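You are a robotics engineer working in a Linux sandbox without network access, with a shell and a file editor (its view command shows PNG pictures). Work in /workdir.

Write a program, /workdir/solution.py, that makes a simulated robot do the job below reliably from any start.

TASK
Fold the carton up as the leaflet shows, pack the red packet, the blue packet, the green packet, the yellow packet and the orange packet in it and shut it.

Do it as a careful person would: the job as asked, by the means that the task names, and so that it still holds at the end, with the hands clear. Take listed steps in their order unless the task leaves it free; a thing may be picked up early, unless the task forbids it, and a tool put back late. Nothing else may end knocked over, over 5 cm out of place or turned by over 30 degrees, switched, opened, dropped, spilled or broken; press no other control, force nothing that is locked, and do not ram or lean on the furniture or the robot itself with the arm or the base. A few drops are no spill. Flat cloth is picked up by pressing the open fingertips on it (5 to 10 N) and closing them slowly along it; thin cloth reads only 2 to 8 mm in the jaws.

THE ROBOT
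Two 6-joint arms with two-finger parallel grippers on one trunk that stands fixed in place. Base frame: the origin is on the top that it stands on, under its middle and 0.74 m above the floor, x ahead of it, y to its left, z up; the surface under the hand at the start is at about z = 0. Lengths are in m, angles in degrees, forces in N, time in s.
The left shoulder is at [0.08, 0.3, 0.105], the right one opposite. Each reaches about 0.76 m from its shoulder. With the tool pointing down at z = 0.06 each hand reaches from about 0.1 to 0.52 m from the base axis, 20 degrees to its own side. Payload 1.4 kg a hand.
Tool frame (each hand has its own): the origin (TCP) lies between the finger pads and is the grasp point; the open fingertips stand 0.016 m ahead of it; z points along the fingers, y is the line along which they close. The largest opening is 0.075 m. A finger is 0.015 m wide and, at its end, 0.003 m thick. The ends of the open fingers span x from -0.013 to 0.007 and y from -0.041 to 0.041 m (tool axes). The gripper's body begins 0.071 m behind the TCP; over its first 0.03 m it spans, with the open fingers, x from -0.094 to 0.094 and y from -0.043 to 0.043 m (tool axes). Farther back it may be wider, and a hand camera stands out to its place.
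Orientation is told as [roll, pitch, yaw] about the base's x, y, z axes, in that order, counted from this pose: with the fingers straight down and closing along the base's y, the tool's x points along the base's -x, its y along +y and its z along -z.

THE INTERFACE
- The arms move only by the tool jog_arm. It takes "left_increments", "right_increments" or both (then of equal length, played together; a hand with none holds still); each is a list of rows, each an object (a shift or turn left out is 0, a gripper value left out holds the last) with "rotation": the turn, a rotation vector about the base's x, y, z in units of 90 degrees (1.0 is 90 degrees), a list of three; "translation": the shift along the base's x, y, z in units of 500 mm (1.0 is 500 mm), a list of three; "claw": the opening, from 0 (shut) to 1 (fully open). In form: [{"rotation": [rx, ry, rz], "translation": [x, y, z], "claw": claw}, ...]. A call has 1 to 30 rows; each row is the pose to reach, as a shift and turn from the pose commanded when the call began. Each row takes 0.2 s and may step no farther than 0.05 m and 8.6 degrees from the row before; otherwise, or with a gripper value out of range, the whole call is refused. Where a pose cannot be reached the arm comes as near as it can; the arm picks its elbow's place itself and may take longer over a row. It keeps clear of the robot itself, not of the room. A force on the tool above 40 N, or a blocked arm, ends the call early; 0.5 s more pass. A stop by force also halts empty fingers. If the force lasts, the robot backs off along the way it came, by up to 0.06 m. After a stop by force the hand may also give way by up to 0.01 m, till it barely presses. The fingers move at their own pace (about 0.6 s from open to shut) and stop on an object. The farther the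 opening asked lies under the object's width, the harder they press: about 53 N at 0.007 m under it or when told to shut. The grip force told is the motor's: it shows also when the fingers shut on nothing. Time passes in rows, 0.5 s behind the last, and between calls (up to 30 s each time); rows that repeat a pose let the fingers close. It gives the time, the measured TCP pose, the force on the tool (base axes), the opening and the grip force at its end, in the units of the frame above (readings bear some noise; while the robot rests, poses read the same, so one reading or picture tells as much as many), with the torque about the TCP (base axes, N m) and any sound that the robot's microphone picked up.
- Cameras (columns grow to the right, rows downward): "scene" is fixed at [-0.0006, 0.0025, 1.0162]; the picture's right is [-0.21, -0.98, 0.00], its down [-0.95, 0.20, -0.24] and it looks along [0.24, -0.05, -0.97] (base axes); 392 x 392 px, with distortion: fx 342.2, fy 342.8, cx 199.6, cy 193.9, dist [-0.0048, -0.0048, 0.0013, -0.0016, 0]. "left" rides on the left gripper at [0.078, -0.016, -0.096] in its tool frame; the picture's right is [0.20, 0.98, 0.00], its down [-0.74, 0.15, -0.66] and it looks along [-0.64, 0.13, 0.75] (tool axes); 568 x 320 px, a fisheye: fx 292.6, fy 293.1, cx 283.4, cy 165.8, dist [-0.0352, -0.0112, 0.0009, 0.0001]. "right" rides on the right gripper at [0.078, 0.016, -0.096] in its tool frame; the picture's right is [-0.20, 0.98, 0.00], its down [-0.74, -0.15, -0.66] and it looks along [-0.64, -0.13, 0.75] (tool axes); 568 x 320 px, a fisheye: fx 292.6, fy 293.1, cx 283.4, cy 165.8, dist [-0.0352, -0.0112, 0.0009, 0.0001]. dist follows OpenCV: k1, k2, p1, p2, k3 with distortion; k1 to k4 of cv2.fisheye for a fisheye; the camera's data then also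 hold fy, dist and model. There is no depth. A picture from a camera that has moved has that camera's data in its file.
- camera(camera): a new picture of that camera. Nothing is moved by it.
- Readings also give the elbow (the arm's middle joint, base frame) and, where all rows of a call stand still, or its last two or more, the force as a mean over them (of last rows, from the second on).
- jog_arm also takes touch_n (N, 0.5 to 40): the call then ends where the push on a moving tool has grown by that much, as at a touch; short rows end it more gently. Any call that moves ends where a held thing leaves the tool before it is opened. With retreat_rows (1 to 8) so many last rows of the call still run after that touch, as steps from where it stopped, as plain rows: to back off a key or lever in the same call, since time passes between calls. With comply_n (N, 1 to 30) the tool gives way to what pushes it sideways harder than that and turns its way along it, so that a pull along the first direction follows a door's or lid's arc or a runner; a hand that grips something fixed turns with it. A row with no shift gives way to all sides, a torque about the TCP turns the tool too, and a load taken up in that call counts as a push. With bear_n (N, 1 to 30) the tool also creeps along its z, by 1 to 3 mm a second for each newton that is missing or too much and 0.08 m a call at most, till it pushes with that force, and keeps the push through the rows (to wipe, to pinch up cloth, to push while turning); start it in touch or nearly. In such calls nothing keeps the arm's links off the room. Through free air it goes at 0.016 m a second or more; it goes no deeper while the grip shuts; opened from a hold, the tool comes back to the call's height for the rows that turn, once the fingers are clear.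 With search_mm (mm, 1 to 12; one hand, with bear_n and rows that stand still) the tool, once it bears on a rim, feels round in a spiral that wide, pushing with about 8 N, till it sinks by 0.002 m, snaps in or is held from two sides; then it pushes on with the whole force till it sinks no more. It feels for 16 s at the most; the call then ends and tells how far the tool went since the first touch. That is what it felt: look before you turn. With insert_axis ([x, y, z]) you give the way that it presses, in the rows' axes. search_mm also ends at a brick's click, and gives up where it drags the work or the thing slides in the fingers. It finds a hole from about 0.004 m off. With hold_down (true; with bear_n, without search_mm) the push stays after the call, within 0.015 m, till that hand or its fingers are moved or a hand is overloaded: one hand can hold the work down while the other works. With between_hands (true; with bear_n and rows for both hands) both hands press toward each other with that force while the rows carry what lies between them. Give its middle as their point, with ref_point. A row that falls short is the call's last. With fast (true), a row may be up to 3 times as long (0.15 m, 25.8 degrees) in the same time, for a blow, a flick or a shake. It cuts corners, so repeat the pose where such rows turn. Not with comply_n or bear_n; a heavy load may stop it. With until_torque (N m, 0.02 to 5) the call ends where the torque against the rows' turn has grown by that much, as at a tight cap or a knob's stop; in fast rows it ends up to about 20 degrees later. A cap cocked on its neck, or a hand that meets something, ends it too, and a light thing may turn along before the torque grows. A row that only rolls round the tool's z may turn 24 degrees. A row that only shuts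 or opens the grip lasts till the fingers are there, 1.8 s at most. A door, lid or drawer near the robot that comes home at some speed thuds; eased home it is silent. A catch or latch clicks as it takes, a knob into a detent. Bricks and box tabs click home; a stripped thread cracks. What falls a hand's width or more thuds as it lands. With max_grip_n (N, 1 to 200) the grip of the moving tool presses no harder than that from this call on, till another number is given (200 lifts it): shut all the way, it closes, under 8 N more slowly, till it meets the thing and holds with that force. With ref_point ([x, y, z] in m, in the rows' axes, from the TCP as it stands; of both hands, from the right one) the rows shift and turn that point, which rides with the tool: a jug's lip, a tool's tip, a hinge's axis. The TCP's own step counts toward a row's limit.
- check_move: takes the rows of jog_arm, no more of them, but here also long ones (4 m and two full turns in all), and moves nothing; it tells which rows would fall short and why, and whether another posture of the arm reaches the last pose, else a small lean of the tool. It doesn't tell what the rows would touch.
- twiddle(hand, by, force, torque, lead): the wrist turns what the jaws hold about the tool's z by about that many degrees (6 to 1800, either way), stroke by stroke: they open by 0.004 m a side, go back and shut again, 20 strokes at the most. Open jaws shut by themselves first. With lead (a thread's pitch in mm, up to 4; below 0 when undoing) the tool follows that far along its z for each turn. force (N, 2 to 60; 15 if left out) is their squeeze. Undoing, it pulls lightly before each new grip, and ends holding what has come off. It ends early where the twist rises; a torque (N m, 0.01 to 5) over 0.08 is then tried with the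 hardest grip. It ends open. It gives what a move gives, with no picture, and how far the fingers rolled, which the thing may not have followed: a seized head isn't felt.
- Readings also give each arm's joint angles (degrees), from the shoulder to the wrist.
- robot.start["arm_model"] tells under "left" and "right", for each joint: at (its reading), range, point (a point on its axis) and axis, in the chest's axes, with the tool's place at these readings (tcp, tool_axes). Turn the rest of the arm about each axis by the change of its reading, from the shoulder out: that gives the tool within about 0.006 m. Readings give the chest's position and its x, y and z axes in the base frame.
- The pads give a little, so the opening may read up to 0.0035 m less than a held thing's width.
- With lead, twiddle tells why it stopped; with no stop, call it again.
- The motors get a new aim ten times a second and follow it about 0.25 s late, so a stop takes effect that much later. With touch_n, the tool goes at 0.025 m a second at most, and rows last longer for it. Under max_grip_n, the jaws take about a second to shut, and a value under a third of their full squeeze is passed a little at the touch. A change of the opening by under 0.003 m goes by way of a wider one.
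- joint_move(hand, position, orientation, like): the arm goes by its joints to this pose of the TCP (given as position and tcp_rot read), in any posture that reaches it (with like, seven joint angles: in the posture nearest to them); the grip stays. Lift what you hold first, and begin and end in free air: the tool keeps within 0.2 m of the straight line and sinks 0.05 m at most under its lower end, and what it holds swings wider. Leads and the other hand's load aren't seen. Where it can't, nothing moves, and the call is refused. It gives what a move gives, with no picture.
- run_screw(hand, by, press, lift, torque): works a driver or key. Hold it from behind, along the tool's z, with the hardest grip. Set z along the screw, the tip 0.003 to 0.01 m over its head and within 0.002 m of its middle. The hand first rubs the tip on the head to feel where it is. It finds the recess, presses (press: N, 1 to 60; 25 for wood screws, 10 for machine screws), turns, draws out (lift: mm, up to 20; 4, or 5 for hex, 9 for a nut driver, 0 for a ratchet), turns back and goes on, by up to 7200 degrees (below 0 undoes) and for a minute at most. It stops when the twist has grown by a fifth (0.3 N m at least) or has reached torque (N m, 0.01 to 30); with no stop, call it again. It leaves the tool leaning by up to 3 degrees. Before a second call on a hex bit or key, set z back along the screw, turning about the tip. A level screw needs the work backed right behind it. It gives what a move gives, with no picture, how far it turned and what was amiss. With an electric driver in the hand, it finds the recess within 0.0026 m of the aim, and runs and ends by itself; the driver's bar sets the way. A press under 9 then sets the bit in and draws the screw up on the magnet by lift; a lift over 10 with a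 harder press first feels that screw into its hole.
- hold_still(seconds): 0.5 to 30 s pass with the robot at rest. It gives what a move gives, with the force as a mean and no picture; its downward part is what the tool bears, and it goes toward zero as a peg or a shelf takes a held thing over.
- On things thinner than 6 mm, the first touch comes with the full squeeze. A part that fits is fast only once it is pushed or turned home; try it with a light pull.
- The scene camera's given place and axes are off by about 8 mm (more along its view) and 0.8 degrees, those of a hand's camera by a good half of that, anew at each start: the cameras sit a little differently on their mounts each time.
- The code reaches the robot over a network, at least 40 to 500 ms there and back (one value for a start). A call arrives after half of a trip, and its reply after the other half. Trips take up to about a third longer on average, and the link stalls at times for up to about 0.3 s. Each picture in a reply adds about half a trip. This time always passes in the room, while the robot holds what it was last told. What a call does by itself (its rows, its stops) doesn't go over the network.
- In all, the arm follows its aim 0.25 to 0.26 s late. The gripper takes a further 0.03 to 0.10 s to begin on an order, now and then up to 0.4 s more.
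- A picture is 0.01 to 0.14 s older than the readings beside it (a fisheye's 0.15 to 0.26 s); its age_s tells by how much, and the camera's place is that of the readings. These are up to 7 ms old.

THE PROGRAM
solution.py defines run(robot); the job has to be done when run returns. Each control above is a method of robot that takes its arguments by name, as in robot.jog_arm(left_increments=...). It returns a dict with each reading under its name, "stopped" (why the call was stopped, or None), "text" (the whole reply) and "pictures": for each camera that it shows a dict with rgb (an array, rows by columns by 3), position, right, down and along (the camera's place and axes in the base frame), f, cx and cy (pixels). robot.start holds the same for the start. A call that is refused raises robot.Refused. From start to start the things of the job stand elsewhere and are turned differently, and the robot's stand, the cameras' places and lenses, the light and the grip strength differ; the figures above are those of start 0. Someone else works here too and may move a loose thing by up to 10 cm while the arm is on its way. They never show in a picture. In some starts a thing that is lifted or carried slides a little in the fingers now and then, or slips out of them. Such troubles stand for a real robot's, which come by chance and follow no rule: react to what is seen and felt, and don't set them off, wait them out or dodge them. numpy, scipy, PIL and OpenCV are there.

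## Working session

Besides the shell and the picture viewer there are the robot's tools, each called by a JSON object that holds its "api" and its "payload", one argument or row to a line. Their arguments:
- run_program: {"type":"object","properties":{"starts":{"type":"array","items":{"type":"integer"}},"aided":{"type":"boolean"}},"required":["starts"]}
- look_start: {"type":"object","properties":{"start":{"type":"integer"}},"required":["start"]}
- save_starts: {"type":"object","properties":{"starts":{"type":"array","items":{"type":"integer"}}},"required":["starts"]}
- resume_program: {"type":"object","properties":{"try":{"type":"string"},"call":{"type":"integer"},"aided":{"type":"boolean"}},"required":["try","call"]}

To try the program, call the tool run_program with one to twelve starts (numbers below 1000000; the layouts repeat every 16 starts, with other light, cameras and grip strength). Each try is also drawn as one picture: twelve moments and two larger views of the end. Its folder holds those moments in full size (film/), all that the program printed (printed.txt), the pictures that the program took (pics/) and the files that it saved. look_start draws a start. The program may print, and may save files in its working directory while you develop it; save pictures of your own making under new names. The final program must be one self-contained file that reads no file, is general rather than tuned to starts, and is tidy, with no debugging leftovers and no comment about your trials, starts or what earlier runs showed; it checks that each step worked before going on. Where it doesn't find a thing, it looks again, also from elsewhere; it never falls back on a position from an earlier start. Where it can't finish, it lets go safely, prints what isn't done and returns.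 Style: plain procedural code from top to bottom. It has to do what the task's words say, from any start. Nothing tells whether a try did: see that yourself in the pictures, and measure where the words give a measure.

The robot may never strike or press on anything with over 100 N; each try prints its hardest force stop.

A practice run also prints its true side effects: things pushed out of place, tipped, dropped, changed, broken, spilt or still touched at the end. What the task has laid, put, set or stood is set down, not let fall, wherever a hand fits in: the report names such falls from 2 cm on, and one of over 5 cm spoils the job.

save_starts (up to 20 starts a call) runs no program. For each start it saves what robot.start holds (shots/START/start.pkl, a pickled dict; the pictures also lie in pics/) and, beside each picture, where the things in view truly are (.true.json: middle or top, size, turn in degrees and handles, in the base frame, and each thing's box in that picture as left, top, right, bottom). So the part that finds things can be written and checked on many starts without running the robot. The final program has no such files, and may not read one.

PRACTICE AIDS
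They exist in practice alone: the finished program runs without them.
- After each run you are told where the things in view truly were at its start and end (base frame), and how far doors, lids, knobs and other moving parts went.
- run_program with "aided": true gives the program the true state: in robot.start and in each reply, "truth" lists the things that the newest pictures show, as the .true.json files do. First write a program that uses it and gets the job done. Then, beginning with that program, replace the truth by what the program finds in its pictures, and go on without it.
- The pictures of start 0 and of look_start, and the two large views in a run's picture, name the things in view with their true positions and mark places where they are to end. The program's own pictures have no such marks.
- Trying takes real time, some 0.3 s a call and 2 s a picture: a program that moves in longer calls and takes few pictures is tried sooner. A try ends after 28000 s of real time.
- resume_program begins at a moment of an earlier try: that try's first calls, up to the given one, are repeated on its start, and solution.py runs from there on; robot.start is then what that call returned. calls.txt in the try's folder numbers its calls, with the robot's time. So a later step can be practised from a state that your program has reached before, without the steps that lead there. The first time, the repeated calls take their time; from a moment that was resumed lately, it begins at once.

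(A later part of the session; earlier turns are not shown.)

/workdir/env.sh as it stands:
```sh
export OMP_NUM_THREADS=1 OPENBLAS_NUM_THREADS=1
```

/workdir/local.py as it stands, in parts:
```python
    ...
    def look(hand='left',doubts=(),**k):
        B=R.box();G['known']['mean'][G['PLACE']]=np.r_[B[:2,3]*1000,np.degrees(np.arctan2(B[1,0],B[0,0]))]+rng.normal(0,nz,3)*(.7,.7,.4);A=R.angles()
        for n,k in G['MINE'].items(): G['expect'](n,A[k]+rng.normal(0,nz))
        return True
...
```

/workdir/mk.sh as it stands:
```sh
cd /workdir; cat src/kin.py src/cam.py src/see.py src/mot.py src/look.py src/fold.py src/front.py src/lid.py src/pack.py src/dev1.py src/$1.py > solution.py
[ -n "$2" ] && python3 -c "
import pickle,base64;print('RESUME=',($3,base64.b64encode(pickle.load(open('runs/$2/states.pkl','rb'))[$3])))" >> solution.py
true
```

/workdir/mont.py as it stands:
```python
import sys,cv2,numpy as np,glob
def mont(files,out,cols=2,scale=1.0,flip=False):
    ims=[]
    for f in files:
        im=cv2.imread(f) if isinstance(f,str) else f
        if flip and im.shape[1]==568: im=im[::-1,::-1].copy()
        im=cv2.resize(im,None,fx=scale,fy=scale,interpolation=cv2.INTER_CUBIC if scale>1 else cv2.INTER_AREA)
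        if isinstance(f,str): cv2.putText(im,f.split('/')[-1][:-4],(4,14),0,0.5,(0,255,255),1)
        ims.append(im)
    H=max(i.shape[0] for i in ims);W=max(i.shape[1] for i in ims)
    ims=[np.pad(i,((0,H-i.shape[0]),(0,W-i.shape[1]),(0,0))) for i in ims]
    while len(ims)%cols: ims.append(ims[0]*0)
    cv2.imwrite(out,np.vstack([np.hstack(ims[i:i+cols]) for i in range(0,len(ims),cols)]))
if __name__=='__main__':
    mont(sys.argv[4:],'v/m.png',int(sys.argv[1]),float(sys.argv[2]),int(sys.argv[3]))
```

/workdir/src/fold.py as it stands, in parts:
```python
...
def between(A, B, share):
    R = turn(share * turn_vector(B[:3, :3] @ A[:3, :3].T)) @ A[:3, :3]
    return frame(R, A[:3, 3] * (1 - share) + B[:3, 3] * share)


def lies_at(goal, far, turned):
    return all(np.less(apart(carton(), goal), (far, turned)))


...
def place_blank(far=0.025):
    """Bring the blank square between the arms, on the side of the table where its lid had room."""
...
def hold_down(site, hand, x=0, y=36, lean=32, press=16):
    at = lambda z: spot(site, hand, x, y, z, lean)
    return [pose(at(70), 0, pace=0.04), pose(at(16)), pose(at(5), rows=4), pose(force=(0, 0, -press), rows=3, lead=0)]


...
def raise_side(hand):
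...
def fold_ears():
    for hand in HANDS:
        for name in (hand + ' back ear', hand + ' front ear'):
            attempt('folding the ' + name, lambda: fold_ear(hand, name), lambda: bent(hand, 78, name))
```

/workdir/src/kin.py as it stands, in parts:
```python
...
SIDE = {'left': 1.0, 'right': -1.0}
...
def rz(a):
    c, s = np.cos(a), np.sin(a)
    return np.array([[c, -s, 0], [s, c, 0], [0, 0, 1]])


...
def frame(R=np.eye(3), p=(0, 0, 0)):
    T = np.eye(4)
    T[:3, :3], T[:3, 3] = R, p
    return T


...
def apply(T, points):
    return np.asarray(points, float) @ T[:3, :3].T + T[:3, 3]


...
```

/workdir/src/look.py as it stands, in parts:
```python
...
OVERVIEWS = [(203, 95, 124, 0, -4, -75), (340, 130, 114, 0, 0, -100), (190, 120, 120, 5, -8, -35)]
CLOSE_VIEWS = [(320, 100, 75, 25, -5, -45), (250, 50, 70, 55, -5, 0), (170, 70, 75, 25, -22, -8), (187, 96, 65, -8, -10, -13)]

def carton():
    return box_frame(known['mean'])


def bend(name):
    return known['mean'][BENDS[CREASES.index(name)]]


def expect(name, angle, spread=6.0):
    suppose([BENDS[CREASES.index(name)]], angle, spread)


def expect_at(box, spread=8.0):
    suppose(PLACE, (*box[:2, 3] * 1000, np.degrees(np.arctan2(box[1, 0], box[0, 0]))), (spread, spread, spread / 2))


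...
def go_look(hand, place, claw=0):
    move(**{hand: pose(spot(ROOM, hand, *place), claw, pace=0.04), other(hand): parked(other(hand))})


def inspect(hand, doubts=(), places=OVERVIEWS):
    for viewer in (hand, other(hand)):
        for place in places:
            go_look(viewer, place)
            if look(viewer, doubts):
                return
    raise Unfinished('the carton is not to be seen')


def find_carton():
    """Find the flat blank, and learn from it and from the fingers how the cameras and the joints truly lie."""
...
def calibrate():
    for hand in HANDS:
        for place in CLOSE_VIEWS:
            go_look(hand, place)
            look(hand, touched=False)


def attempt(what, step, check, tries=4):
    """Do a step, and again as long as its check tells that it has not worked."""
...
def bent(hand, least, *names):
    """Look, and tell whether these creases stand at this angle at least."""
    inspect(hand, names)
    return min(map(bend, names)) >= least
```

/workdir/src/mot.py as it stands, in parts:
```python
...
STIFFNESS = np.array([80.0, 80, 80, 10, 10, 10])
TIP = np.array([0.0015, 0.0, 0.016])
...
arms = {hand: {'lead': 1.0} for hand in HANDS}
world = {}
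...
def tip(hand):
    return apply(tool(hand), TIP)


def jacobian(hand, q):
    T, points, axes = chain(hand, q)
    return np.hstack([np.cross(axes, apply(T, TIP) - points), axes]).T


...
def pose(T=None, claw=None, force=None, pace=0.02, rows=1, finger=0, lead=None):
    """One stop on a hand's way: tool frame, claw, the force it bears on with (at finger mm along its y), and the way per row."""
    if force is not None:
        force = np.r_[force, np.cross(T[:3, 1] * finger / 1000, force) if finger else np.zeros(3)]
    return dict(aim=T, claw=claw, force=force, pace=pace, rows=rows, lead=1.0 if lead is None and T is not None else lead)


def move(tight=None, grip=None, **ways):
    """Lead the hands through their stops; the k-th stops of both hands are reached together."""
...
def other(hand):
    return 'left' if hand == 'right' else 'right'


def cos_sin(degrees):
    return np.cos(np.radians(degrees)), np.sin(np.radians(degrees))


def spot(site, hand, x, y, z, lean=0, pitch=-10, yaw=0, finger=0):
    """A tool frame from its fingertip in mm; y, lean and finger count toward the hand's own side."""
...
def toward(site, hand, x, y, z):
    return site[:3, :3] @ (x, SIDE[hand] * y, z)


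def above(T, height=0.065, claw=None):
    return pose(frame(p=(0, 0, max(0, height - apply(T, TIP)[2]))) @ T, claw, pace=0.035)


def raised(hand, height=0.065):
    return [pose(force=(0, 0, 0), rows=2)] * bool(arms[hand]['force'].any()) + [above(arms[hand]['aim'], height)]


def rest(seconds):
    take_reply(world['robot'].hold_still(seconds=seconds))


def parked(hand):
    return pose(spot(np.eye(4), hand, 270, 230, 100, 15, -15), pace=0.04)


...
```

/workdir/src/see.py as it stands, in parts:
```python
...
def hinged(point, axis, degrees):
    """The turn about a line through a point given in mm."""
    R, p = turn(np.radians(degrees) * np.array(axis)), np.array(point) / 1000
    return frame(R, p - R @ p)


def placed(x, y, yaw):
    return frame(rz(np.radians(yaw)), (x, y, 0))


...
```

```bash
cd /workdir && . ./env.sh && cat > src/front.py <<'E'


# ---------------------------------------------------------------- the front wall
CROSSWISE = placed(0.23, -0.01, -90)


def facing(box):
    """The carton's frame as the hands work on it from its front (left hand) and its back (right hand)."""
    return box @ frame(rz(np.pi / 2))


def nose_down(box, degrees):
    return box @ hinged((-66.5, 0, 1.5), (0, -1, 0), degrees)


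def profile(*links):
    """y and z, seen from the side, of the end of links (length, angle) that start at a crease of the base."""
    return (66.5, 1.5) + sum(length * np.array(cos_sin(angle)) for length, angle in links)


def swing_box():
    """Take the left wall and slide the box round, its lid in the air; tipping it on the way bends the front wall up."""
    box, midway = carton(), placed(0.22, -0.02, -40)
    at = lambda site, z=22: spot(site, 'left', 0, 99, z, 1, -8)
    slide = lambda A, B: [pose(at(nose_down(between(A, B, k), 13))) for k in np.linspace(0, 1, 5)]
    move(left=[pose(at(box, 70), 0.5, pace=0.04), pose(at(box)), pose(claw=0, rows=3), pose(rows=2)], right=parked('right'))
    if bend('front') < 18:
        move(left=slide(box, midway) + [pose(at(nose_down(midway, a)), force=(0, 0, -a / 12)) for a in (25, 40, 55)])
        rest(3)
        move(left=[pose(at(nose_down(midway, a))) for a in (40, 25)])
        expect('front', 24)
        box = midway
    goal = CROSSWISE @ placed(0, 0, -2)
    move(left=slide(box, goal) + [pose(at(goal), rows=3), pose(), pose(claw=0.4, rows=3), pose(), pose(at(goal, 70))])
    expect_at(CROSSWISE)


def turn_crosswise():
    lies_well = lambda: lies_at(CROSSWISE, 0.03, 10) and bend('front') >= 18

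    def check():
        inspect('left', ['front'])
        return lies_well()

    if not lies_well():
        attempt('turning the carton', swing_box, check)


def on_inner(wall, over, along, off=0):
    """y and z of a point on the inner wall, which stands at the angle over to the front wall; off counts outward."""
    return profile((45, wall), (6.8, wall + min(over, 90)), (along, wall + over), (off, wall + over - 90))


def crease_top():
    """Take the inner wall between the fingers and bend it round one fingertip at the front wall's upper crease."""
    turn_crosswise()
    site, start = facing(carton()), bend('front')

    def at(wall, lean, gap, out=0, lift=0):
        c, s = cos_sin(lean)
        y, z = on_inner(wall, 0, -12, -2 - lift) + out * np.array((s, c))
        return pose(spot(site, 'left', 48, y, z, lean, -15, finger=-gap / 2), gap / 75)

    entry = lambda along: pose(spot(site, 'left', 48, *on_inner(start, 0, along, -4), 52, -15), 0.45)
    move(right=hold_down(site, 'right', -15, 48, 42, 20),
         left=[above(entry(62)['aim'], 0.08, 0.45), entry(62), entry(10), at(28, 48, 26, lift=4)])
    move(left=[at(30, 30, 24), at(22, 5, 24), at(14, -15, 24), at(8, -28, 22)])
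    rest(3)
    move(left=[at(16, -5, 24), at(22, 10, 30), at(22, 10, 30, 62)], right=[pose(), pose(), *raised('right')])
    for name, angle in (('front', 26), ('top', 35), ('inner', 2)):
        expect(name, angle)


def roll_front():
    """Push the front wall up and the inner wall over the ears, till a finger stands on each side of the two."""
    site, wall, over = facing(carton()), bend('front'), bend('top') + bend('inner')

    def behind(wall, over, along=31, off=3):
        y, z = on_inner(wall, over, along, off)
        total = wall + over
        gap = np.interp(total, (125, 170), (0, 1)) * (np.interp(total, (180, 240), (90, 72)) - y)
        T = spot(site, 'left', 48, y, z, np.interp(total, (80, 130, 210), (40, 30, 3)), finger=-gap / 2)
        return pose(T, gap / 75, (0, 0, -np.interp(total, (110, 150, 190, 250), (0, 2, 5, 3))), rows=2)

    stages = [(22, 55), (35, 62), (50, 64), (64, 66), (76, 70), (84, 80), (86, 95), (87, 108), (87, 120), (87, 135), (88, 150)]
    outside = behind(wall, over, 60, 20)
    move(right=hold_down(site, 'right', -15, 48, 42, 26),
         left=[above(outside['aim'], 0.1, outside['claw']), outside, behind(wall, over, off=10)])
    move(left=[behind(*stage) for stage in stages if sum(stage) > wall + over])
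    rest(1)
    for name, angle in (('front', 55), ('top', 55), ('inner', 40)):
        expect(name, angle, 12)


def latch_front():
    """Squeeze the inner wall against the front wall, then stroke it down till its tabs click into the base."""
    site, clicks = facing(carton()), world['clicks']
    at = lambda y, z, lean: spot(site, 'left', 48, y, z, lean)
    move(left=pose(at(58, 20, 0), 0.33, rows=2), right=raised('right') + [parked('right')])
    move(left=[pose(at(60, 17, -16), 0.3, rows=3), pose(at(61, 19, -16), 0.17, rows=3), pose(rows=2)])
    move(left=[pose(at(62, 22, lean), width / 75, rows=3) for lean, width in ((-8, 12), (0, 8), (2, 4))])
    move(grip=12, left=[pose(at(63, 22, 0), rows=2), pose(at(63, 18, 0), force=(0, 0, -18), rows=4, lead=0)])
    move(grip=200, left=[pose(at(63, 16, 0), 0.2, rows=2), pose(claw=0.6, rows=3), pose(at(63, 100, 0))])
    expect_at(carton(), 10)
    if world['clicks'] > clicks:
        for name, angle in (('front', 89), ('top', 82), ('inner', 97), ('left side', 88), ('right side', 88)):
            expect(name, angle, 2)


def close_front():
    def step():
        if bend('top') + bend('inner') < 18:
            crease_top()
            inspect('left', ['front', 'top'])
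        turn_crosswise()
        roll_front()
        latch_front()

    def check():
        inspect('left', ['front', 'inner'])
        return bend('front') > 80 and bend('top') + bend('inner') > 165

    attempt('locking the front wall', step, check)
E
python3 - <<'E'
s=open('src/mot.py').read()
s=s.replace("pose(spot(np.eye(4), hand, 270, 230, 100, 15, -15), pace=0.04)","pose(spot(np.eye(4), hand, 310, 310, 125, 8, -15), pace=0.04)")
open('src/mot.py','w').write(s)
E
MUTE='tip:base' python3 local.py "turn_crosswise();close_front()" "dict(lay=7,box=(.18,-.027,0),fold=dict(LS=83,RS=82,LF=88,RF=88,LB=88,RB=88),mu=.7,noise=.15,seed=1)" 'crease|roll|latch' '((180,12),)' | cut -c1-150| head -44
```

```text
2 swing_box box=181,-26,1,0,0 LB=88 LF=88 LS=89 RB=88 RF=88 RS=82 | l -1,97,22 e1,0,0 f1,2,7 w2 | r 130,-284,126 e1,0,1 f9,-5,8 w75
      l_tip:LS 13
   ! 3 jog_arm PEAK 38 N
   ! 3 jog_arm NEAR 8 l_cam25 l_base11
3 swing_box box=193,14,28,-41,23 B=-2 F=22 LS=92 L=-1 | l -14,95,52 e-10,5,-16 f9,1,7 w2
      l_tip:LS 146 l_fin:LS 38
4 rest box=190,17,21,-41,17 F=17
      l_tip:LS 119 l_fin:LS 32
   ! 5 jog_arm NEAR 23 l_cam25 l_base11
5 swing_box box=211,-8,12,-41,5 B=-1 F=2 I=-1 LS=83 L=0 T=-1 | l -6,96,47 e-4,0,-1 f-10,1,-2 w0
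      l_tip:LS 77 l_fin:LS 27
6 swing_box box=235,-24,1,-91,0 B=0 F=4 I=0 T=0 | l -12,94,70 e0,0,0 f-1,1,-6 w30
      l_tip:LS 80 l_fin:LS 39
8 swing_box box=238,-24,1,-92,0 LS=89 | l -1,96,22 e0,-1,0 f2,0,6 w3 | r 282,83,125 e-1,1,0 f4,8,6 w75
      l_tip:LS 9 l_fin:LS 8
   ! 9 jog_arm NEAR 8 l_cam25 l_base11
9 swing_box box=198,2,54,-40,52 B=-1 F=52 LF=87 L=-1 RF=87 | l -16,96,66 e-1,0,-1 f8,2,11 w3
      l_tip:LS 17 l_fin:LS 19
10 rest box=198,2,53,-40,51 F=51
      l_tip:LS 8 l_fin:LS 8
11 swing_box box=216,-13,28,-40,21 B=-2 F=22 LF=88 LS=87 RF=88 | l -7,96,49 e0,0,1 f-11,-1,-3 w3
      l_tip:LS 12 l_fin:LS 15
12 swing_box box=234,-11,1,-92,0 B=0 F=24 LS=83 L=0 | l -1,95,70 e0,0,0 f-1,1,-6 w30
      l_tip:LS 14 l_fin:LS 15
14 crease_top box=234,-10,1,-92,0 | l -107,47,16 e0,0,0 f-5,-4,8 w26 | r 49,-15,5 e0,0,0 f0,0,22 w0
15 crease_top box=234,-11,1,-92,0 F=27 I=31 T=47 | l -108,48,26 e8,1,12 f-13,-8,5 w22
      l_tip:table 2 l_fin:I 5 l_tip:F 13
16 rest box=234,-10,1,-92,0 F=22 I=26 T=55
      l_fin:I 4 l_tip:F 8
17 crease_top box=234,-11,1,-92,0 F=24 I=10 T=27 | l -128,47,77 e0,0,0 f3,0,-6 w30 | r 48,-16,65 e0,-1,0 f2,2,-8 w0
      l_fin:I 4 l_tip:F 7
19 roll_front | l -135,49,48 e0,0,0 f-4,-1,8 w0 | r 48,-15,5 e0,0,0 f0,0,28 w0
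   ! 20 jog_arm PEAK 34 N
20 roll_front F=89 I=35 LF=90 LS=90 RF=90 RS=90 T=97 | l -53,50,28 e4,1,7 f-2,-1,13 w30
      l_tip:I 11 l_tip:F 12
21 rest I=37
      l_tip:I 5 l_tip:F 4
   ! 22 jog_arm PEAK 34 N
22 latch_front I=48 T=96 | l -55,50,26 e3,2,6 f-12,-9,0 w25 | r 296,86,124 e0,-1,-1 f-5,-10,-8 w0
      l_tip:I 7 l_tip:F 9
   ! 23 jog_arm heard: click, click
23 latch_front box=234,-16,3,-92,1 B=1 F=90 I=98 T=83 | l -65,50,29 e2,2,10 f-5,-2,-3 w14
      l_tip:F 24 l_tip:I 19
24 latch_front box=232,-14,4,-93,2 B=-2 F=89 I=100 LS=89 L=-1 RS=89 T=80 | l -64,50,25 e2,1,3 f10,8,3 w9
```

```bash
cd /workdir && . ./env.sh && sed -i 's/placed(0.22, -0.02, -40)/placed(0.225, -0.032, -44)/' src/front.py && cat > src/lid.py <<'E'


# ---------------------------------------------------------------- the back wall and the lid
FOR_WINGS, FOR_SHUTTING = placed(0.27, 0.02, -108), placed(0.265, 0.02, -85)


def on_lid(wall, lid, along, off=0):
    """y and z of a point on the lid, seen from the side; off counts outward."""
    return profile((45, wall), (along, wall + lid), (off, wall + lid - 90))


def at_front(box, z=22):
    return spot(facing(box), 'left', 45, 63, z, 0, -5)


def take_front(goal=None):
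    """Take the front wall with the left hand, and slide the tray to the goal."""
    box = carton()
    way = [pose(at_front(box, 75), 0.5, pace=0.04), pose(at_front(box)), pose(claw=0.07, rows=3), pose(rows=2)]
    if goal is not None:
        way += [pose(at_front(goal), rows=4), pose(force=(0, 0, -3), lead=0)]
        expect_at(goal)
    move(left=way)


def leave_front():
    move(left=[pose(claw=0.45, force=(0, 0, 0), rows=3), pose(), *raised('left', 0.075)])


def raise_back():
    """Tip the tray by its front wall, catch the lid on a finger and push the back wall up against the ears."""
    def behind(site, y, z, lean, gap=75, pitch=0):
        return pose(spot(facing(site), 'right', -25, y, z, lean, pitch, finger=gap / 2), gap / 75)

    box, goal = carton(), placed(0.26, 0, -88)
    tipped = nose_down(goal, 22)
    take_front()
    move(left=[pose(at_front(nose_down(box, 22))), pose(at_front(tipped))], right=behind(tipped, 290, -25, 62))
    move(right=behind(tipped, 228, -28, 62))
    move(left=pose(at_front(goal), force=(0, 0, -3), rows=5), right=behind(goal, *on_lid(35, 0, 108), 58))
    move(right=[behind(goal, *on_lid(wall, lid, 104, 2), lean, 50, -15)
                for wall, lid, lean in ((55, 0, 52), (72, 0, 45), (90, 0, 40), (90, 12, 35))])
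    rest(3)
    move(right=[behind(goal, *on_lid(wall, 0, along, 2), 45, 60) for wall, along in ((80, 104), (60, 105), (38, 115), (38, 180))])
    leave_front()
    expect_at(goal)
    expect('back', 44)
    expect('lid', 1, 3)


def fold_wing(name):
    """Take a wing by its corner and twist it in."""
    side, start, rests = SIDE[name.split()[0]], bend(name), bend('back') + 0.7 * bend('lid')

    def at(wall, angle, along=205):
        wing = FOR_WINGS @ hinged((66.6, 0, 1.5), (0, -1, 0), wall) @ hinged((173, side * 91.9, 1.5), (side, 0, 0), angle)
        R = wing[:3, :3] @ np.array([[0, 0, -1], [-side, 0, 0], [0, side, 0]])
        return frame(R, apply(wing, np.array([along, side * 123, 1.5]) / 1000) - R @ TIP)

    first = max(12, start)
    take_front(FOR_WINGS)
    move(right=[pose(at(55, max(50, start), 295), 0.7, pace=0.04), pose(at(rests + 2, first + 3, 245)), pose(at(rests, first))])
    move(right=[pose(at(48, first), 0, rows=4), pose(rows=2)] + [pose(at(min(40 + a / 3, 60), a)) for a in np.linspace(first + 18, 160, 10)])
    rest(3)
    move(right=[pose(at(wall, a)) for wall, a in ((58, 140), (52, 120), (46, 97))] + [pose(claw=0.25, rows=3), pose(at(46, 90, 295))])
    leave_front()
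    expect(name, 88)


def fold_flap():
    wall, start = bend('back') + 0.7 * bend('lid'), bend('flap')

    def at(wall, angle, out=14):
        return spot(facing(FOR_WINGS), 'right', -10, *profile((168, wall), (out, wall + angle)), 90 - wall - angle, -20)

    take_front(FOR_WINGS)
    move(right=[pose(at(wall, min(start, 25), 55), 0.8, pace=0.04), pose(at(wall, start))])
    move(right=[pose(claw=0, rows=4), pose(rows=2)] + [pose(at(wall + (18 - wall) * k, start + (108 - start) * k)) for k in np.linspace(0.2, 1, 5)])
    rest(3)
    move(right=[pose(at(22, 75)), pose(at(wall - 12, 55), 0.2, rows=3), pose(at(wall - 2, 35, 20), 0.7), pose(at(wall - 2, 25, 55))])
    leave_front()
    expect('flap', 60)


def fold_lid():
    attempt('raising the back wall', raise_back, lambda: bent('left', 34, 'back'))
    for name in ('right wing', 'left wing'):
        attempt('folding the ' + name, lambda: fold_wing(name), lambda: bent('left', 80, name))
    attempt('folding the flap', fold_flap, lambda: bent('left', 50, 'flap'))


def insist(hand, tolerance=0.003, most=9):
    """Bear on harder or softer till the loaded hand stands at its aim."""
    for _ in range(3):
        miss = apply(arms[hand]['aim'], TIP) - tip(hand)
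        if np.linalg.norm(miss) < tolerance:
            return
        J = jacobian(hand, arms[hand]['read'])[:3]
        force = arms[hand]['force'][:3] + np.linalg.solve(J / STIFFNESS @ J.T + 0.0003 * np.eye(3), miss)
        move(**{hand: pose(force=force * min(1, most / np.linalg.norm(force)))})


def shut_lid():
    """The right hand brings the lid over and backs the carton; the left tucks the flap in behind the front wall."""
    if not lies_at(FOR_SHUTTING, 0.02, 7):
        take_front(FOR_SHUTTING)
        leave_front()
        inspect('left')
    site, flap = facing(carton()), bend('flap') - 3

    def lid(wall, angle, along, lean, gap=0, inward=0, down=0, **more):
        T = spot(site, 'right', 0, *on_lid(wall, angle, along, 3), lean, np.interp(wall, (30, 90), (8, -4)), finger=-gap / 2 - 1)
        return pose(T, gap / 75, toward(site, 'right', 0, -inward, -down), **more)

    def front(y, z, inward=0, down=0, lean=45, **more):
        return pose(spot(site, 'left', 0, y, z, lean, -8), 0, toward(site, 'left', 0, -inward, -down), **more)

    def tuck(angle, over, off=3, **more):
        y, z = profile((45, 90), (123, 90 + angle), (21, 90 + angle + over), (off, angle + over))
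        return front(-y, z, **more)

    move(right=[lid(45, 0, 185, 35), lid(33, 0, 160, 55), lid(24, 0, 145, 62), lid(27, 0, 100, 62)],
         left=[front(70, 80, lean=55), front(65, 58, lean=55), front(65, 50, lean=55), front(65, 50, 1, 7, 55, lead=0, rows=2)])
    move(right=[lid(45, 0, 98, 62), lid(65, 0, 80, 60), lid(85, 0, 60, 55, 0, 1), lid(90, 15, 58, 50, 20, 2)])
    move(right=[lid(90, 35, 59, 45, 45, 2, 1), lid(90, 50, 60, 42, 70, 2, 1), lid(90, 63, 60, 42, 75, 3, 1)])
    move(left=[front(70, 55, lean=55), front(100, 65), front(100, 85), tuck(63, flap - 5, 20), tuck(63, flap)],
         right=pose(force=toward(site, 'right', 0, -2, -2), lead=0))
    move(left=[tuck(63, 75, inward=1, down=1), tuck(63, 95, inward=3)])
    move(left=tuck(65, 120, 0, inward=4, lean=50), right=pose(force=toward(site, 'right', 0, -5, -4)))
    insist('left')
    move(left=tuck(72, 118, 0, inward=4, down=1, lean=50), right=lid(90, 72, 61, 39, 75, 4, 3))
    move(left=tuck(78, 112, 0, inward=4, down=1), right=lid(90, 80, 62, 35, 75, 4, 3))
    move(left=front(90, 60), right=lid(90, 82, 62, 35, 75, 0, 3))
    move(right=[lid(90, 85, 63, 33, 75, 0, 4), lid(90, 91, 64, 30, 75, 0, 7)])
    rest(3)
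    move(right=[lid(90, 85, 55, 30, 75), pose(spot(site, 'right', 0, 80, 90, 30, -8))])
    for name, angle in (('back', 88), ('lid', 94), ('flap', 85)):
        expect(name, angle, 3)
E
python3 - <<'E'
s=open('src/look.py').read()
s=s.replace('''CLOSE_VIEWS =''','''LID_VIEWS = [(230, 105, 130, 0, -22, -85), (310, 110, 130, 0, -22, -115), (180, 90, 130, 0, -22, -60)]
CLOSE_VIEWS =''')
s=s.replace('''def inspect(hand, doubts=(), places=OVERVIEWS):
    for viewer in (hand, other(hand)):
        for place in places:
            go_look(viewer, place)
            if look(viewer, doubts):
                return
''','''def inspect(hand, doubts=()):
    views = [(viewer, place) for viewer in (hand, other(hand)) for place in OVERVIEWS]
    for viewer, place in views if bend('back') < 15 else [('left', place) for place in LID_VIEWS]:
        go_look(viewer, place)
        if look(viewer, doubts):
            return
''')
open('src/look.py','w').write(s)
E
cat > src/e24.py <<'E'
def main():
    find_carton();place_blank(.012);calibrate();raise_side('left');raise_side('right');fold_ears();close_front();fold_lid();shut_lid();inspect('left');rest(3)
E
MUTE='tip:' python3 local.py "fold_lid();shut_lid()" "dict(lay=6,box=(.23,-.02,-90),fold=dict(LS=88,RS=88,LF=89,RF=89,LB=88,RB=88,F=89,T=82,I=98),mu=.7,noise=.15,seed=1)" | cut -c1-130| grep -v "front\|rest"| head -60
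```

```text
   ! 2 jog_arm PEAK 47 N
      l_fin:F 47 l_fin:I 32
3 raise_back box=253,-11,8,-96,5 B=-21 F=87 I=91 LF=89 L=15 RF=89 RS=89 T=71 | l -61,30,21 e27,-10,-1 f14,-11,-6 w18 | r 235,15,13
      l_fin:F 23 l_fin:I 28
4 raise_back box=253,-11,7,-96,5 I=92 P=1 RW=52 T=70 | r 179,8,109 e0,1,0 f4,1,7 w75
      l_fin:I 25
5 raise_back box=254,-8,3,-97,1 B=-6 F=89 I=99 LF=90 L=4 P=0 RF=90 RW=49 T=81 | l -64,27,24 e14,-13,2 f-4,-13,2 w10 | r 165,8,121 
   ! 6 jog_arm PEAK 75 N
6 raise_back box=256,-8,3,-97,1 B=-4 L=3 P=1 RW=53 T=82 | r 22,-18,162 e0,-1,-1 f8,-4,-8 w50
   ! 8 jog_arm PEAK 39 N
8 raise_back RW=47 T=81 | r 217,13,160 e0,-1,0 f-5,1,-7 w60
   ! 11 jog_arm PEAK 45 N
      l_fin:I 18
   ! 12 jog_arm PEAK 72 N
12 raise_back box=264,-5,7,-99,5 B=-20 F=87 I=92 LF=89 L=15 RF=89 RW=49 T=71 | l -63,47,27 e19,21,5 f13,11,-2 w16 | r 241,18,136 e
      l_fin:I 5
13 raise_back box=264,-5,8,-99,5 B=-21 L=16 RW=50 | r 186,8,109 e0,1,0 f4,1,7 w75
14 raise_back box=264,-3,3,-99,1 B=-4 F=89 I=99 LF=90 L=3 RF=90 RW=49 T=81 | l -63,46,27 e10,18,5 f-9,-10,1 w11 | r 171,4,121 e0,0
15 raise_back B=-5 RW=50 T=79 | r 29,-25,162 e1,-1,-1 f8,-3,-8 w50
17 raise_back RW=50 | r 222,13,160 e0,-1,0 f-5,1,-7 w60
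      l_fin:I 9
21 raise_back box=265,-4,8,-99,6 B=-23 F=87 I=94 LF=89 L=17 RF=89 T=70 | l -63,45,25 e19,20,3 f14,16,-2 w16 | r 242,17,136 e0,0,1 
      l_fin:I 16
22 raise_back I=93 RW=50 T=71 | r 187,7,109 e0,1,0 f4,1,7 w75
23 raise_back box=265,-1,3,-99,1 B=-5 F=90 I=100 LF=90 L=3 RF=90 T=81 | l -62,44,25 e8,17,3 f-9,-10,0 w11 | r 173,4,121 e0,0,0 f-5
24 raise_back box=264,-1,3,-99,1 B=-6 F=89 L=4 T=79 | r 31,-24,162 e1,-1,-1 f8,-3,-8 w50
26 raise_back | r 224,13,160 e0,-1,0 f-5,1,-7 w60
      l_fin:I 9
30 raise_back box=263,-3,8,-99,6 B=-24 F=88 I=94 LF=89 L=18 RF=89 T=70 | l -63,47,25 e17,19,3 f12,16,-1 w16 | r 243,19,136 e0,0,1 
      l_fin:I 15
31 raise_back box=263,-3,9,-99,6 I=93 T=71 | r 188,9,109 e0,1,0 f4,1,7 w75
   ! 32 jog_arm PEAK 83 N
32 raise_back box=263,0,3,-99,1 B=-4 F=90 I=99 LF=90 L=3 P=-1 RF=90 RW=48 T=82 | l -63,46,25 e7,16,3 f-7,-7,1 w11 | r 174,6,121 e0
33 raise_back box=264,0,3,-99,1 B=-6 F=89 I=100 L=4 P=0 RW=49 T=79 | r 32,-24,162 e1,-1,-1 f8,-3,-8 w50
35 raise_back box=263,1,3,-99,1 RW=48 | r 226,15,160 e0,-1,0 f-5,1,-7 w60
TROUBLE raising the back wall did not work
107 s in 20 s
```

```bash
cd /workdir && . ./env.sh && MUTE='tip:' python3 local.py "fold_lid();shut_lid()" "dict(lay=7,box=(.23,-.02,-90),fold=dict(LS=88,RS=88,LF=89,RF=89,LB=88,RB=88,F=89,T=82,I=98),mu=.7,noise=.15,seed=1)" | cut -c1-70| grep -v "front\|rest"| head -50; sh mk.sh e24
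```

```text
      l_fin:I 9
3 raise_back box=260,5,27,-89,22 B=-2 F=89 L=-1 T=80 | l -67,41,23 e0,
      l_fin:I 10
4 raise_back box=260,6,27,-88,22 B=-1 I=101 L=0 | r 195,-24,108 e0,1,0
      l_fin:I 6 r_fin:P 1
5 raise_back box=262,-5,4,-88,2 B=22 F=90 I=100 L=12 T=81 | l -64,41,2
      l_fin:I 5 r_fin:P 2
6 raise_back box=260,4,1,-88,0 B=88 LB=89 L=11 RB=89 | r 34,-24,161 e4
      l_fin:I 7
      l_fin:I 7
8 raise_back box=264,0,2,-88,0 B=44 LB=88 L=0 RB=88 | r 223,-30,160 e0
      l_fin:I 6
      l_fin:I 4
      l_fin:I 6
12 fold_wing box=269,21,2,-108,0 T=81 | r 162,-121,103 e0,0,1 f9,-4,7 
14 fold_wing box=283,26,2,-111,0 B=55 L=2 P=-13 RW=156 T=80 | r 141,-6
      r_fin:P 12
      r_fin:P 8
16 fold_wing box=286,15,1,-108,0 B=44 I=101 L=0 P=0 RW=94 | r 204,-106
      r_fin:P 6
      l_fin:I 10
20 fold_wing box=275,17,2,-108,0 T=80 | r 160,117,102 e0,1,0 f3,2,7 w5
      l_fin:I 15 l_fin:F 7
22 fold_wing box=274,28,2,-107,0 B=56 LW=158 L=1 P=-13 T=81 | r 145,70
      l_fin:F 5 l_fin:I 12 r_fin:P 9
      l_fin:I 9 r_fin:P 8
24 fold_wing box=278,18,1,-108,0 B=44 I=100 LW=95 L=0 P=0 | r 204,83,1
      l_fin:I 9 r_fin:P 4
      l_fin:I 10
28 fold_flap box=274,18,2,-108,0 | r 198,-14,128 e0,0,1 f11,10,9 w60
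      l_fin:I 13
29 fold_flap box=268,19,2,-109,0 B=17 L=-2 P=111 T=81 | r 217,-7,63 e0
      l_fin:I 11 r_fin:P 17 l_fin:F 5
      l_fin:I 11 r_fin:P 10 l_fin:F 5
31 fold_flap box=277,19,2,-108,1 B=44 I=100 L=0 P=64 | r 216,-17,163 e
      l_fin:F 19 l_fin:I 13 r_fin:P 14
      l_fin:I 10
      l_fin:I 13
      l_fin:I 11
37 shut_lid T=81 | l -65,0,51 e-1,0,1 f-2,-2,10 w0 | r 198,-1,63 e0,0,
38 shut_lid box=268,16,2,-86,0 B=91 LB=90 L=15 RB=90 T=80 | r 57,1,100
39 shut_lid box=266,19,1,-86,0 LB=92 L=56 RB=92 T=81 | r 41,2,58 e-5,-
40 shut_lid box=266,33,1,-86,0 B=90 LB=90 L=48 RB=90 T=80 | l -47,1,92
41 shut_lid box=266,36,1,-86,0 L=45 P=82 | l -35,1,82 e-1,0,-2 f-8,0,7
      l_fin:P 3
42 shut_lid B=91 P=101 | l -24,1,75 e0,0,-2 f-6,-1,7 w0 | r 58,2,58 e-
      l_fin:P 4
43 shut_lid box=265,40,1,-85,0 B=90 L=51 P=107 | l -25,0,60 e-2,-2,-4 
      l_fin:P 4
44 shut_lid box=265,42,1,-85,0 L=57 P=114 | l -28,0,46 e-3,-1,-6 f-9,-
```

{"api": "run_program", "payload": {
  "starts": [7,3,1],
  "aided": true
}}

```text
start 7: the program ran to its end; ended at 660 s after 197 calls; force stops 0; side effects: none; picture: runs/054_start7/film.png
truly, at the start (base frame, m): carton middle [0.213, -0.088, 0.002], turned -56.0 degrees; red packet middle [0.311, 0.195, 0.019], turned -168.0 degrees; carton inside top [0.214, -0.087, 0.003], turned -56.0 degrees; blue packet middle [0.358, 0.261, 0.018], turned -168.0 degrees; green packet middle [0.288, 0.303, 0.019], turned -168.0 degrees; yellow packet middle [0.37, -0.449, 0.018], turned -115.0 degrees; orange packet middle [0.281, -0.452, 0.018], turned -115.0 degrees; left order board middle [0.329, 0.255, 0.005], turned 102.0 degrees; right order board middle [0.326, -0.451, 0.005], turned 155.0 degrees; carton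 left lid wing middle [0.299, 0.1, 0.002], turned to 0.0 degrees (shut 90.0, open 0.0); carton lid flap middle [0.423, 0.053, 0.002], turned to 0.0 degrees (shut 90.0, open 0.0); carton right front ear middle [0.203, -0.238, 0.002], turned to -0.0 degrees (shut 90.0, open 0.0); orange t-shirt middle [0.411, 0.579, 0.035], its own corners (two of the hem, then the upper outer ends) [[0.383, 0.545, 0.006], [0.394, 0.603, 0.005], [0.379, 0.665, 0.005], [0.448, 0.531, 0.005]], the middle of its top edge [0.427, 0.635, 0.026], 20% lying open; blue washing tub middle [0.4, 0.58, 0.035], turned -90.0 degrees; carton lid middle [0.357, 0.008, 0.002], turned to -0.0 degrees (shut 90.0, open 0.0); carton left back ear middle [0.22, 0.06, 0.002], turned to 0.0 degrees (shut 90.0, open 0.0)
truly, at the end (base frame, m): carton middle [0.248, 0.006, 0.002], turned 179.0 degrees; red packet middle [0.311, 0.195, 0.019], turned -168.0 degrees; carton inside top [0.248, 0.004, 0.003], turned 179.0 degrees; blue packet middle [0.358, 0.261, 0.018], turned -168.0 degrees; green packet middle [0.288, 0.303, 0.019], turned -168.0 degrees; yellow packet middle [0.378, -0.458, 0.018], turned -117.0 degrees; orange packet middle [0.29, -0.457, 0.018], turned -118.0 degrees; carton inner wall middle [0.251, 0.124, 0.038], turned to 21.9 degrees (shut 90.0, open 0.0); carton wall top middle [0.25, 0.118, 0.014], turned to 45.6 degrees (shut 90.0, open 0.0); carton right front ear middle [0.136, 0.094, 0.023], turned to -34.5 degrees (shut 90.0, open 0.0); carton front wall middle [0.25, 0.094, 0.006], turned to 11.9 degrees (shut 90.0, open 0.0); carton right side middle [0.15, 0.007, 0.024], turned to 85.7 degrees (shut 90.0, open 0.0); carton left front ear middle [0.321, 0.069, 0.028], turned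 to 87.5 degrees (shut 90.0, open 0.0); carton left side middle [0.348, 0.004, 0.024], turned to 82.3 degrees (shut 90.0, open 0.0); carton right back ear middle [0.14, -0.08, 0.023], turned to -18.9 degrees (shut 90.0, open 0.0); carton left lid wing middle [0.354, -0.172, 0.002], turned to 0.4 degrees (shut 90.0, open 0.0)
truly, parts that move: carton left lid wing turns from 90 (shut) to 0 (open) degrees: 0 at the start, 0 to 0.4 on the way, 0.4 at the end; carton lid flap turns from 90 (shut) to 0 (open) degrees: 0 at the start, 0 to 0.6 on the way, 0.5 at the end; carton right front ear turns from 90 (shut) to 0 (open) degrees: -0 at the start, -42 to 0.1 on the way, -34.5 at the end; carton lid turns from 90 (shut) to 0 (open) degrees: -0 at the start, -0 to -0 on the way, 0 at the end; carton left back ear turns from 90 (shut) to 0 (open) degrees: 0 at the start, -16 to 152.4 on the way, 86.3 at the end; carton left side turns from 90 (shut) to 0 (open) degrees: 0 at the start, 0 to 141.9 on the way, 82.3 at the end; carton right side turns from 90 (shut) to 0 (open) degrees: 0 at the start, 0 to 150 on the way, 85.7 at the end; carton back wall turns from 90 (shut) to 0 (open) degrees: -0 at the start, -2.4 to 0.2 on the way, -0.1 at the end

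start 3: the program crashed; ended at 443 s after 133 calls; force stops 0; side effects: none; picture: runs/054_start3/film.png
truly, at the start (base frame, m): carton middle [0.185, 0.024, 0.002], turned -78.0 degrees; red packet middle [0.404, 0.298, 0.019], turned -106.0 degrees; blue packet middle [0.368, 0.371, 0.018], turned -106.0 degrees; green packet middle [0.298, 0.329, 0.019], turned -106.0 degrees; yellow packet middle [0.288, -0.279, 0.018], turned -33.0 degrees; orange packet middle [0.277, -0.368, 0.018], turned -33.0 degrees; left order board middle [0.36, 0.342, 0.005], turned 164.0 degrees; right order board middle [0.282, -0.324, 0.005], turned -123.0 degrees; carton left lid wing middle [0.334, 0.167, 0.002], turned to 0.0 degrees (shut 90.0, open 0.0); carton left back ear middle [0.247, 0.159, 0.002], turned to 0.0 degrees (shut 90.0, open 0.0); carton lid flap middle [0.432, 0.076, 0.002], turned to 0.0 degrees (shut 90.0, open 0.0); carton lid middle [0.354, 0.06, 0.002], turned to -0.0 degrees (shut 90.0, open 0.0); carton right back ear middle [0.296, -0.074, 0.002], turned to 0.0 degrees (shut 90.0, open 0.0); carton right lid wing middle [0.379, -0.046, 0.002], turned to 0.0 degrees (shut 90.0, open 0.0); carton right side middle [0.209, -0.093, 0.002], turned to 0.0 degrees (shut 90.0, open 0.0); carton back wall middle [0.272, 0.042, 0.002], turned to -0.0 degrees (shut 90.0, open 0.0)
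truly, at the end (base frame, m): carton middle [0.24, -0.01, 0.003], turned 177.0 degrees; red packet middle [0.404, 0.298, 0.019], turned -106.0 degrees; carton inside top [0.24, -0.012, 0.005], turned 177.0 degrees; blue packet middle [0.368, 0.371, 0.018], turned -106.0 degrees; green packet middle [0.298, 0.329, 0.019], turned -106.0 degrees; yellow packet middle [0.28, -0.304, 0.018], turned -13.0 degrees; orange packet middle [0.277, -0.368, 0.018], turned -33.0 degrees; carton inner wall middle [0.246, 0.097, 0.05], turned to 1.4 degrees (shut 90.0, open 0.0); carton wall top middle [0.246, 0.097, 0.024], turned to 64.4 degrees (shut 90.0, open 0.0); carton right front ear middle [0.174, 0.058, 0.027], turned to 87.1 degrees (shut 90.0, open 0.0); carton front wall middle [0.245, 0.077, 0.011], turned to 26.6 degrees (shut 90.0, open 0.0); carton left front ear middle [0.314, 0.051, 0.027], turned to 87.6 degrees (shut 90.0, open 0.0); carton right side middle [0.142, -0.005, 0.026], turned to 84.7 degrees (shut 90.0, open 0.0); carton right back ear middle [0.164, -0.07, 0.03], turned to 87.0 degrees (shut 90.0, open 0.0); carton left lid wing middle [0.34, -0.191, 0.01], turned to 0.2 degrees (shut 90.0, open 0.0); carton left side middle [0.339, -0.015, 0.026], turned to 84.1 degrees (shut 90.0, open 0.0)
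truly, parts that move: carton left lid wing turns from 90 (shut) to 0 (open) degrees: 0 at the start, 0 to 0.2 on the way, 0.2 at the end; carton left back ear turns from 90 (shut) to 0 (open) degrees: 0 at the start, -24.9 to 152.1 on the way, 87.1 at the end; carton lid flap turns from 90 (shut) to 0 (open) degrees: 0 at the start, 0 to 0.1 on the way, 0.1 at the end; carton lid turns from 90 (shut) to 0 (open) degrees: -0 at the start, -0.1 to 4.4 on the way, 4.4 at the end; carton right back ear turns from 90 (shut) to 0 (open) degrees: 0 at the start, -28 to 152.1 on the way, 87 at the end; carton right lid wing turns from 90 (shut) to 0 (open) degrees: 0 at the start, 0 to 0.2 on the way, 0.1 at the end; carton right side turns from 90 (shut) to 0 (open) degrees: 0 at the start, 0 to 146.8 on the way, 84.7 at the end; carton back wall turns from 90 (shut) to 0 (open) degrees: -0 at the start, -1 to 5.9 on the way, 1.1 at the end
Traceback (most recent call last):
  File "solution.py", line 1245, in run
    try: main()
         ~~~~^^
  File "solution.py", line 1249, in main
    find_carton();place_blank(.012);calibrate();raise_side('left');raise_side('right');fold_ears();close_front();fold_lid();shut_lid();inspect('left');rest(3)
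                                                                                                   ~~~~~~~~~~~^^
  File "solution.py", line 1051, in close_front
    attempt('locking the front wall', step, check)
    ~~~~~~~^^^^^^^^^^^^^^^^^^^^^^^^^^^^^^^^^^^^^^^
  File "solution.py", line 785, in attempt
    step()
    ~~~~^^
  File "solution.py", line 1044, in step
    roll_front()
    ~~~~~~~~~~^^
  File "solution.py", line 1015, in roll_front
    move(right=hold_down(site, 'right', -15, 48, 42, 26),
    ~~~~^^^^^^^^^^^^^^^^^^^^^^^^^^^^^^^^^^^^^^^^^^^^^^^^^
  File "solution.py", line 1227, in move
    try: _move(**k)
         ~~~~~^^^^^
  File "solution.py", line 586, in move
    send(tracks, **({'max_grip_n': grip} if grip else {}))
    ~~~~^^^^^^^^^^^^^^^^^^^^^^^^^^^^^^^^^^^^^^^^^^^^^^^^^^
  File "solution.py", line 538, in send
    reply = take_reply(world['robot'].jog_arm(**arguments, **options))
                       ~~~~~~~~~~~~~~~~~~~~~~^^^^^^^^^^^^^^^^^^^^^^^^
  File "solution.py", line 1201, in call
    r=getattr(s.r,name)(**kw); s.n+=1; CLAW.update({h:kw[h+'_increments'][-1]['claw'] for h in HANDS if h+'_increments' in kw})
Refused: -0.00095873915993204 is not a number from 0 to 1

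start 1: the program ran to its end; ended at 614 s after 188 calls; force stops 0; side effects: spares board was pushed out of place; wash basin was pushed out of place; picture: runs/054_start1/film.png
truly, at the start (base frame, m): carton middle [0.185, -0.067, 0.002], turned -95.0 degrees; red packet middle [0.277, 0.331, 0.019], turned 22.0 degrees; carton inside top [0.187, -0.067, 0.003], turned -95.0 degrees; blue packet middle [0.242, 0.258, 0.018], turned 22.0 degrees; green packet middle [0.318, 0.229, 0.019], turned 22.0 degrees; yellow packet middle [0.325, -0.398, 0.018], turned 168.0 degrees; orange packet middle [0.302, -0.312, 0.018], turned 168.0 degrees; right order board middle [0.314, -0.355, 0.005], turned 78.0 degrees; carton right lid wing middle [0.351, -0.19, 0.002], turned to 0.0 degrees (shut 90.0, open 0.0); left order board middle [0.27, 0.269, 0.005], turned -68.0 degrees; carton right back ear middle [0.263, -0.193, 0.002], turned to 0.0 degrees (shut 90.0, open 0.0); carton lid flap middle [0.437, -0.089, 0.002], turned to 0.0 degrees (shut 90.0, open 0.0); carton lid middle [0.358, -0.082, 0.002], turned to -0.0 degrees (shut 90.0, open 0.0); carton right side middle [0.175, -0.185, 0.002], turned to 0.0 degrees (shut 90.0, open 0.0); carton leaflet middle [0.573, 0.071, 0.133], turned -97.0 degrees; carton back wall middle [0.274, -0.074, 0.002], turned to -0.0 degrees (shut 90.0, open 0.0)
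truly, at the end (base frame, m): carton middle [0.245, 0.245, 0.002], turned -174.0 degrees; red packet middle [0.294, 0.459, 0.019], turned 6.0 degrees; blue packet middle [0.24, 0.398, 0.018], turned 6.0 degrees; yellow packet middle [0.326, -0.401, 0.018], turned 170.0 degrees; orange packet middle [0.301, -0.315, 0.018], turned 170.0 degrees; carton lid middle [0.263, 0.079, 0.037], turned to -1.3 degrees (shut 90.0, open 0.0); carton right lid wing middle [0.171, 0.072, 0.054], turned to 89.4 degrees (shut 90.0, open 0.0); carton lid flap middle [0.269, 0.018, 0.075], turned to 61.6 degrees (shut 90.0, open 0.0); right order board middle [0.313, -0.359, 0.005], turned 80.0 degrees; carton back wall middle [0.255, 0.158, 0.009], turned to 20.2 degrees (shut 90.0, open 0.0); carton right back ear middle [0.181, 0.174, 0.024], turned to 88.4 degrees (shut 90.0, open 0.0); carton left lid wing middle [0.354, 0.091, 0.054], turned to 91.1 degrees (shut 90.0, open 0.0); carton left back ear middle [0.323, 0.189, 0.024], turned to 88.0 degrees (shut 90.0, open 0.0); carton right side middle [0.149, 0.235, 0.024], turned to 89.1 degrees (shut 90.0, open 0.0); carton left side middle [0.342, 0.255, 0.024], turned to 89.4 degrees (shut 90.0, open 0.0); carton wall top middle [0.239, 0.308, 0.047], turned to 79.7 degrees (shut 90.0, open 0.0)
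truly, parts that move: carton right lid wing turns from 90 (shut) to 0 (open) degrees: 0 at the start, 0 to 155.6 on the way, 89.4 at the end; carton right back ear turns from 90 (shut) to 0 (open) degrees: 0 at the start, -26.6 to 153.9 on the way, 88.4 at the end; carton lid flap turns from 90 (shut) to 0 (open) degrees: 0 at the start, -19.1 to 109.3 on the way, 61.6 at the end; carton lid turns from 90 (shut) to 0 (open) degrees: -0 at the start, -1.3 to 12.5 on the way, -1.3 at the end; carton right side turns from 90 (shut) to 0 (open) degrees: 0 at the start, 0 to 145.7 on the way, 89.1 at the end; carton back wall turns from 90 (shut) to 0 (open) degrees: -0 at the start, -1.7 to 42 on the way, 20.2 at the end; carton left side turns from 90 (shut) to 0 (open) degrees: 0 at the start, 0 to 147.7 on the way, 89.4 at the end; carton left back ear turns from 90 (shut) to 0 (open) degrees: 0 at the start, -31.9 to 153.5 on the way, 88 at the end
```

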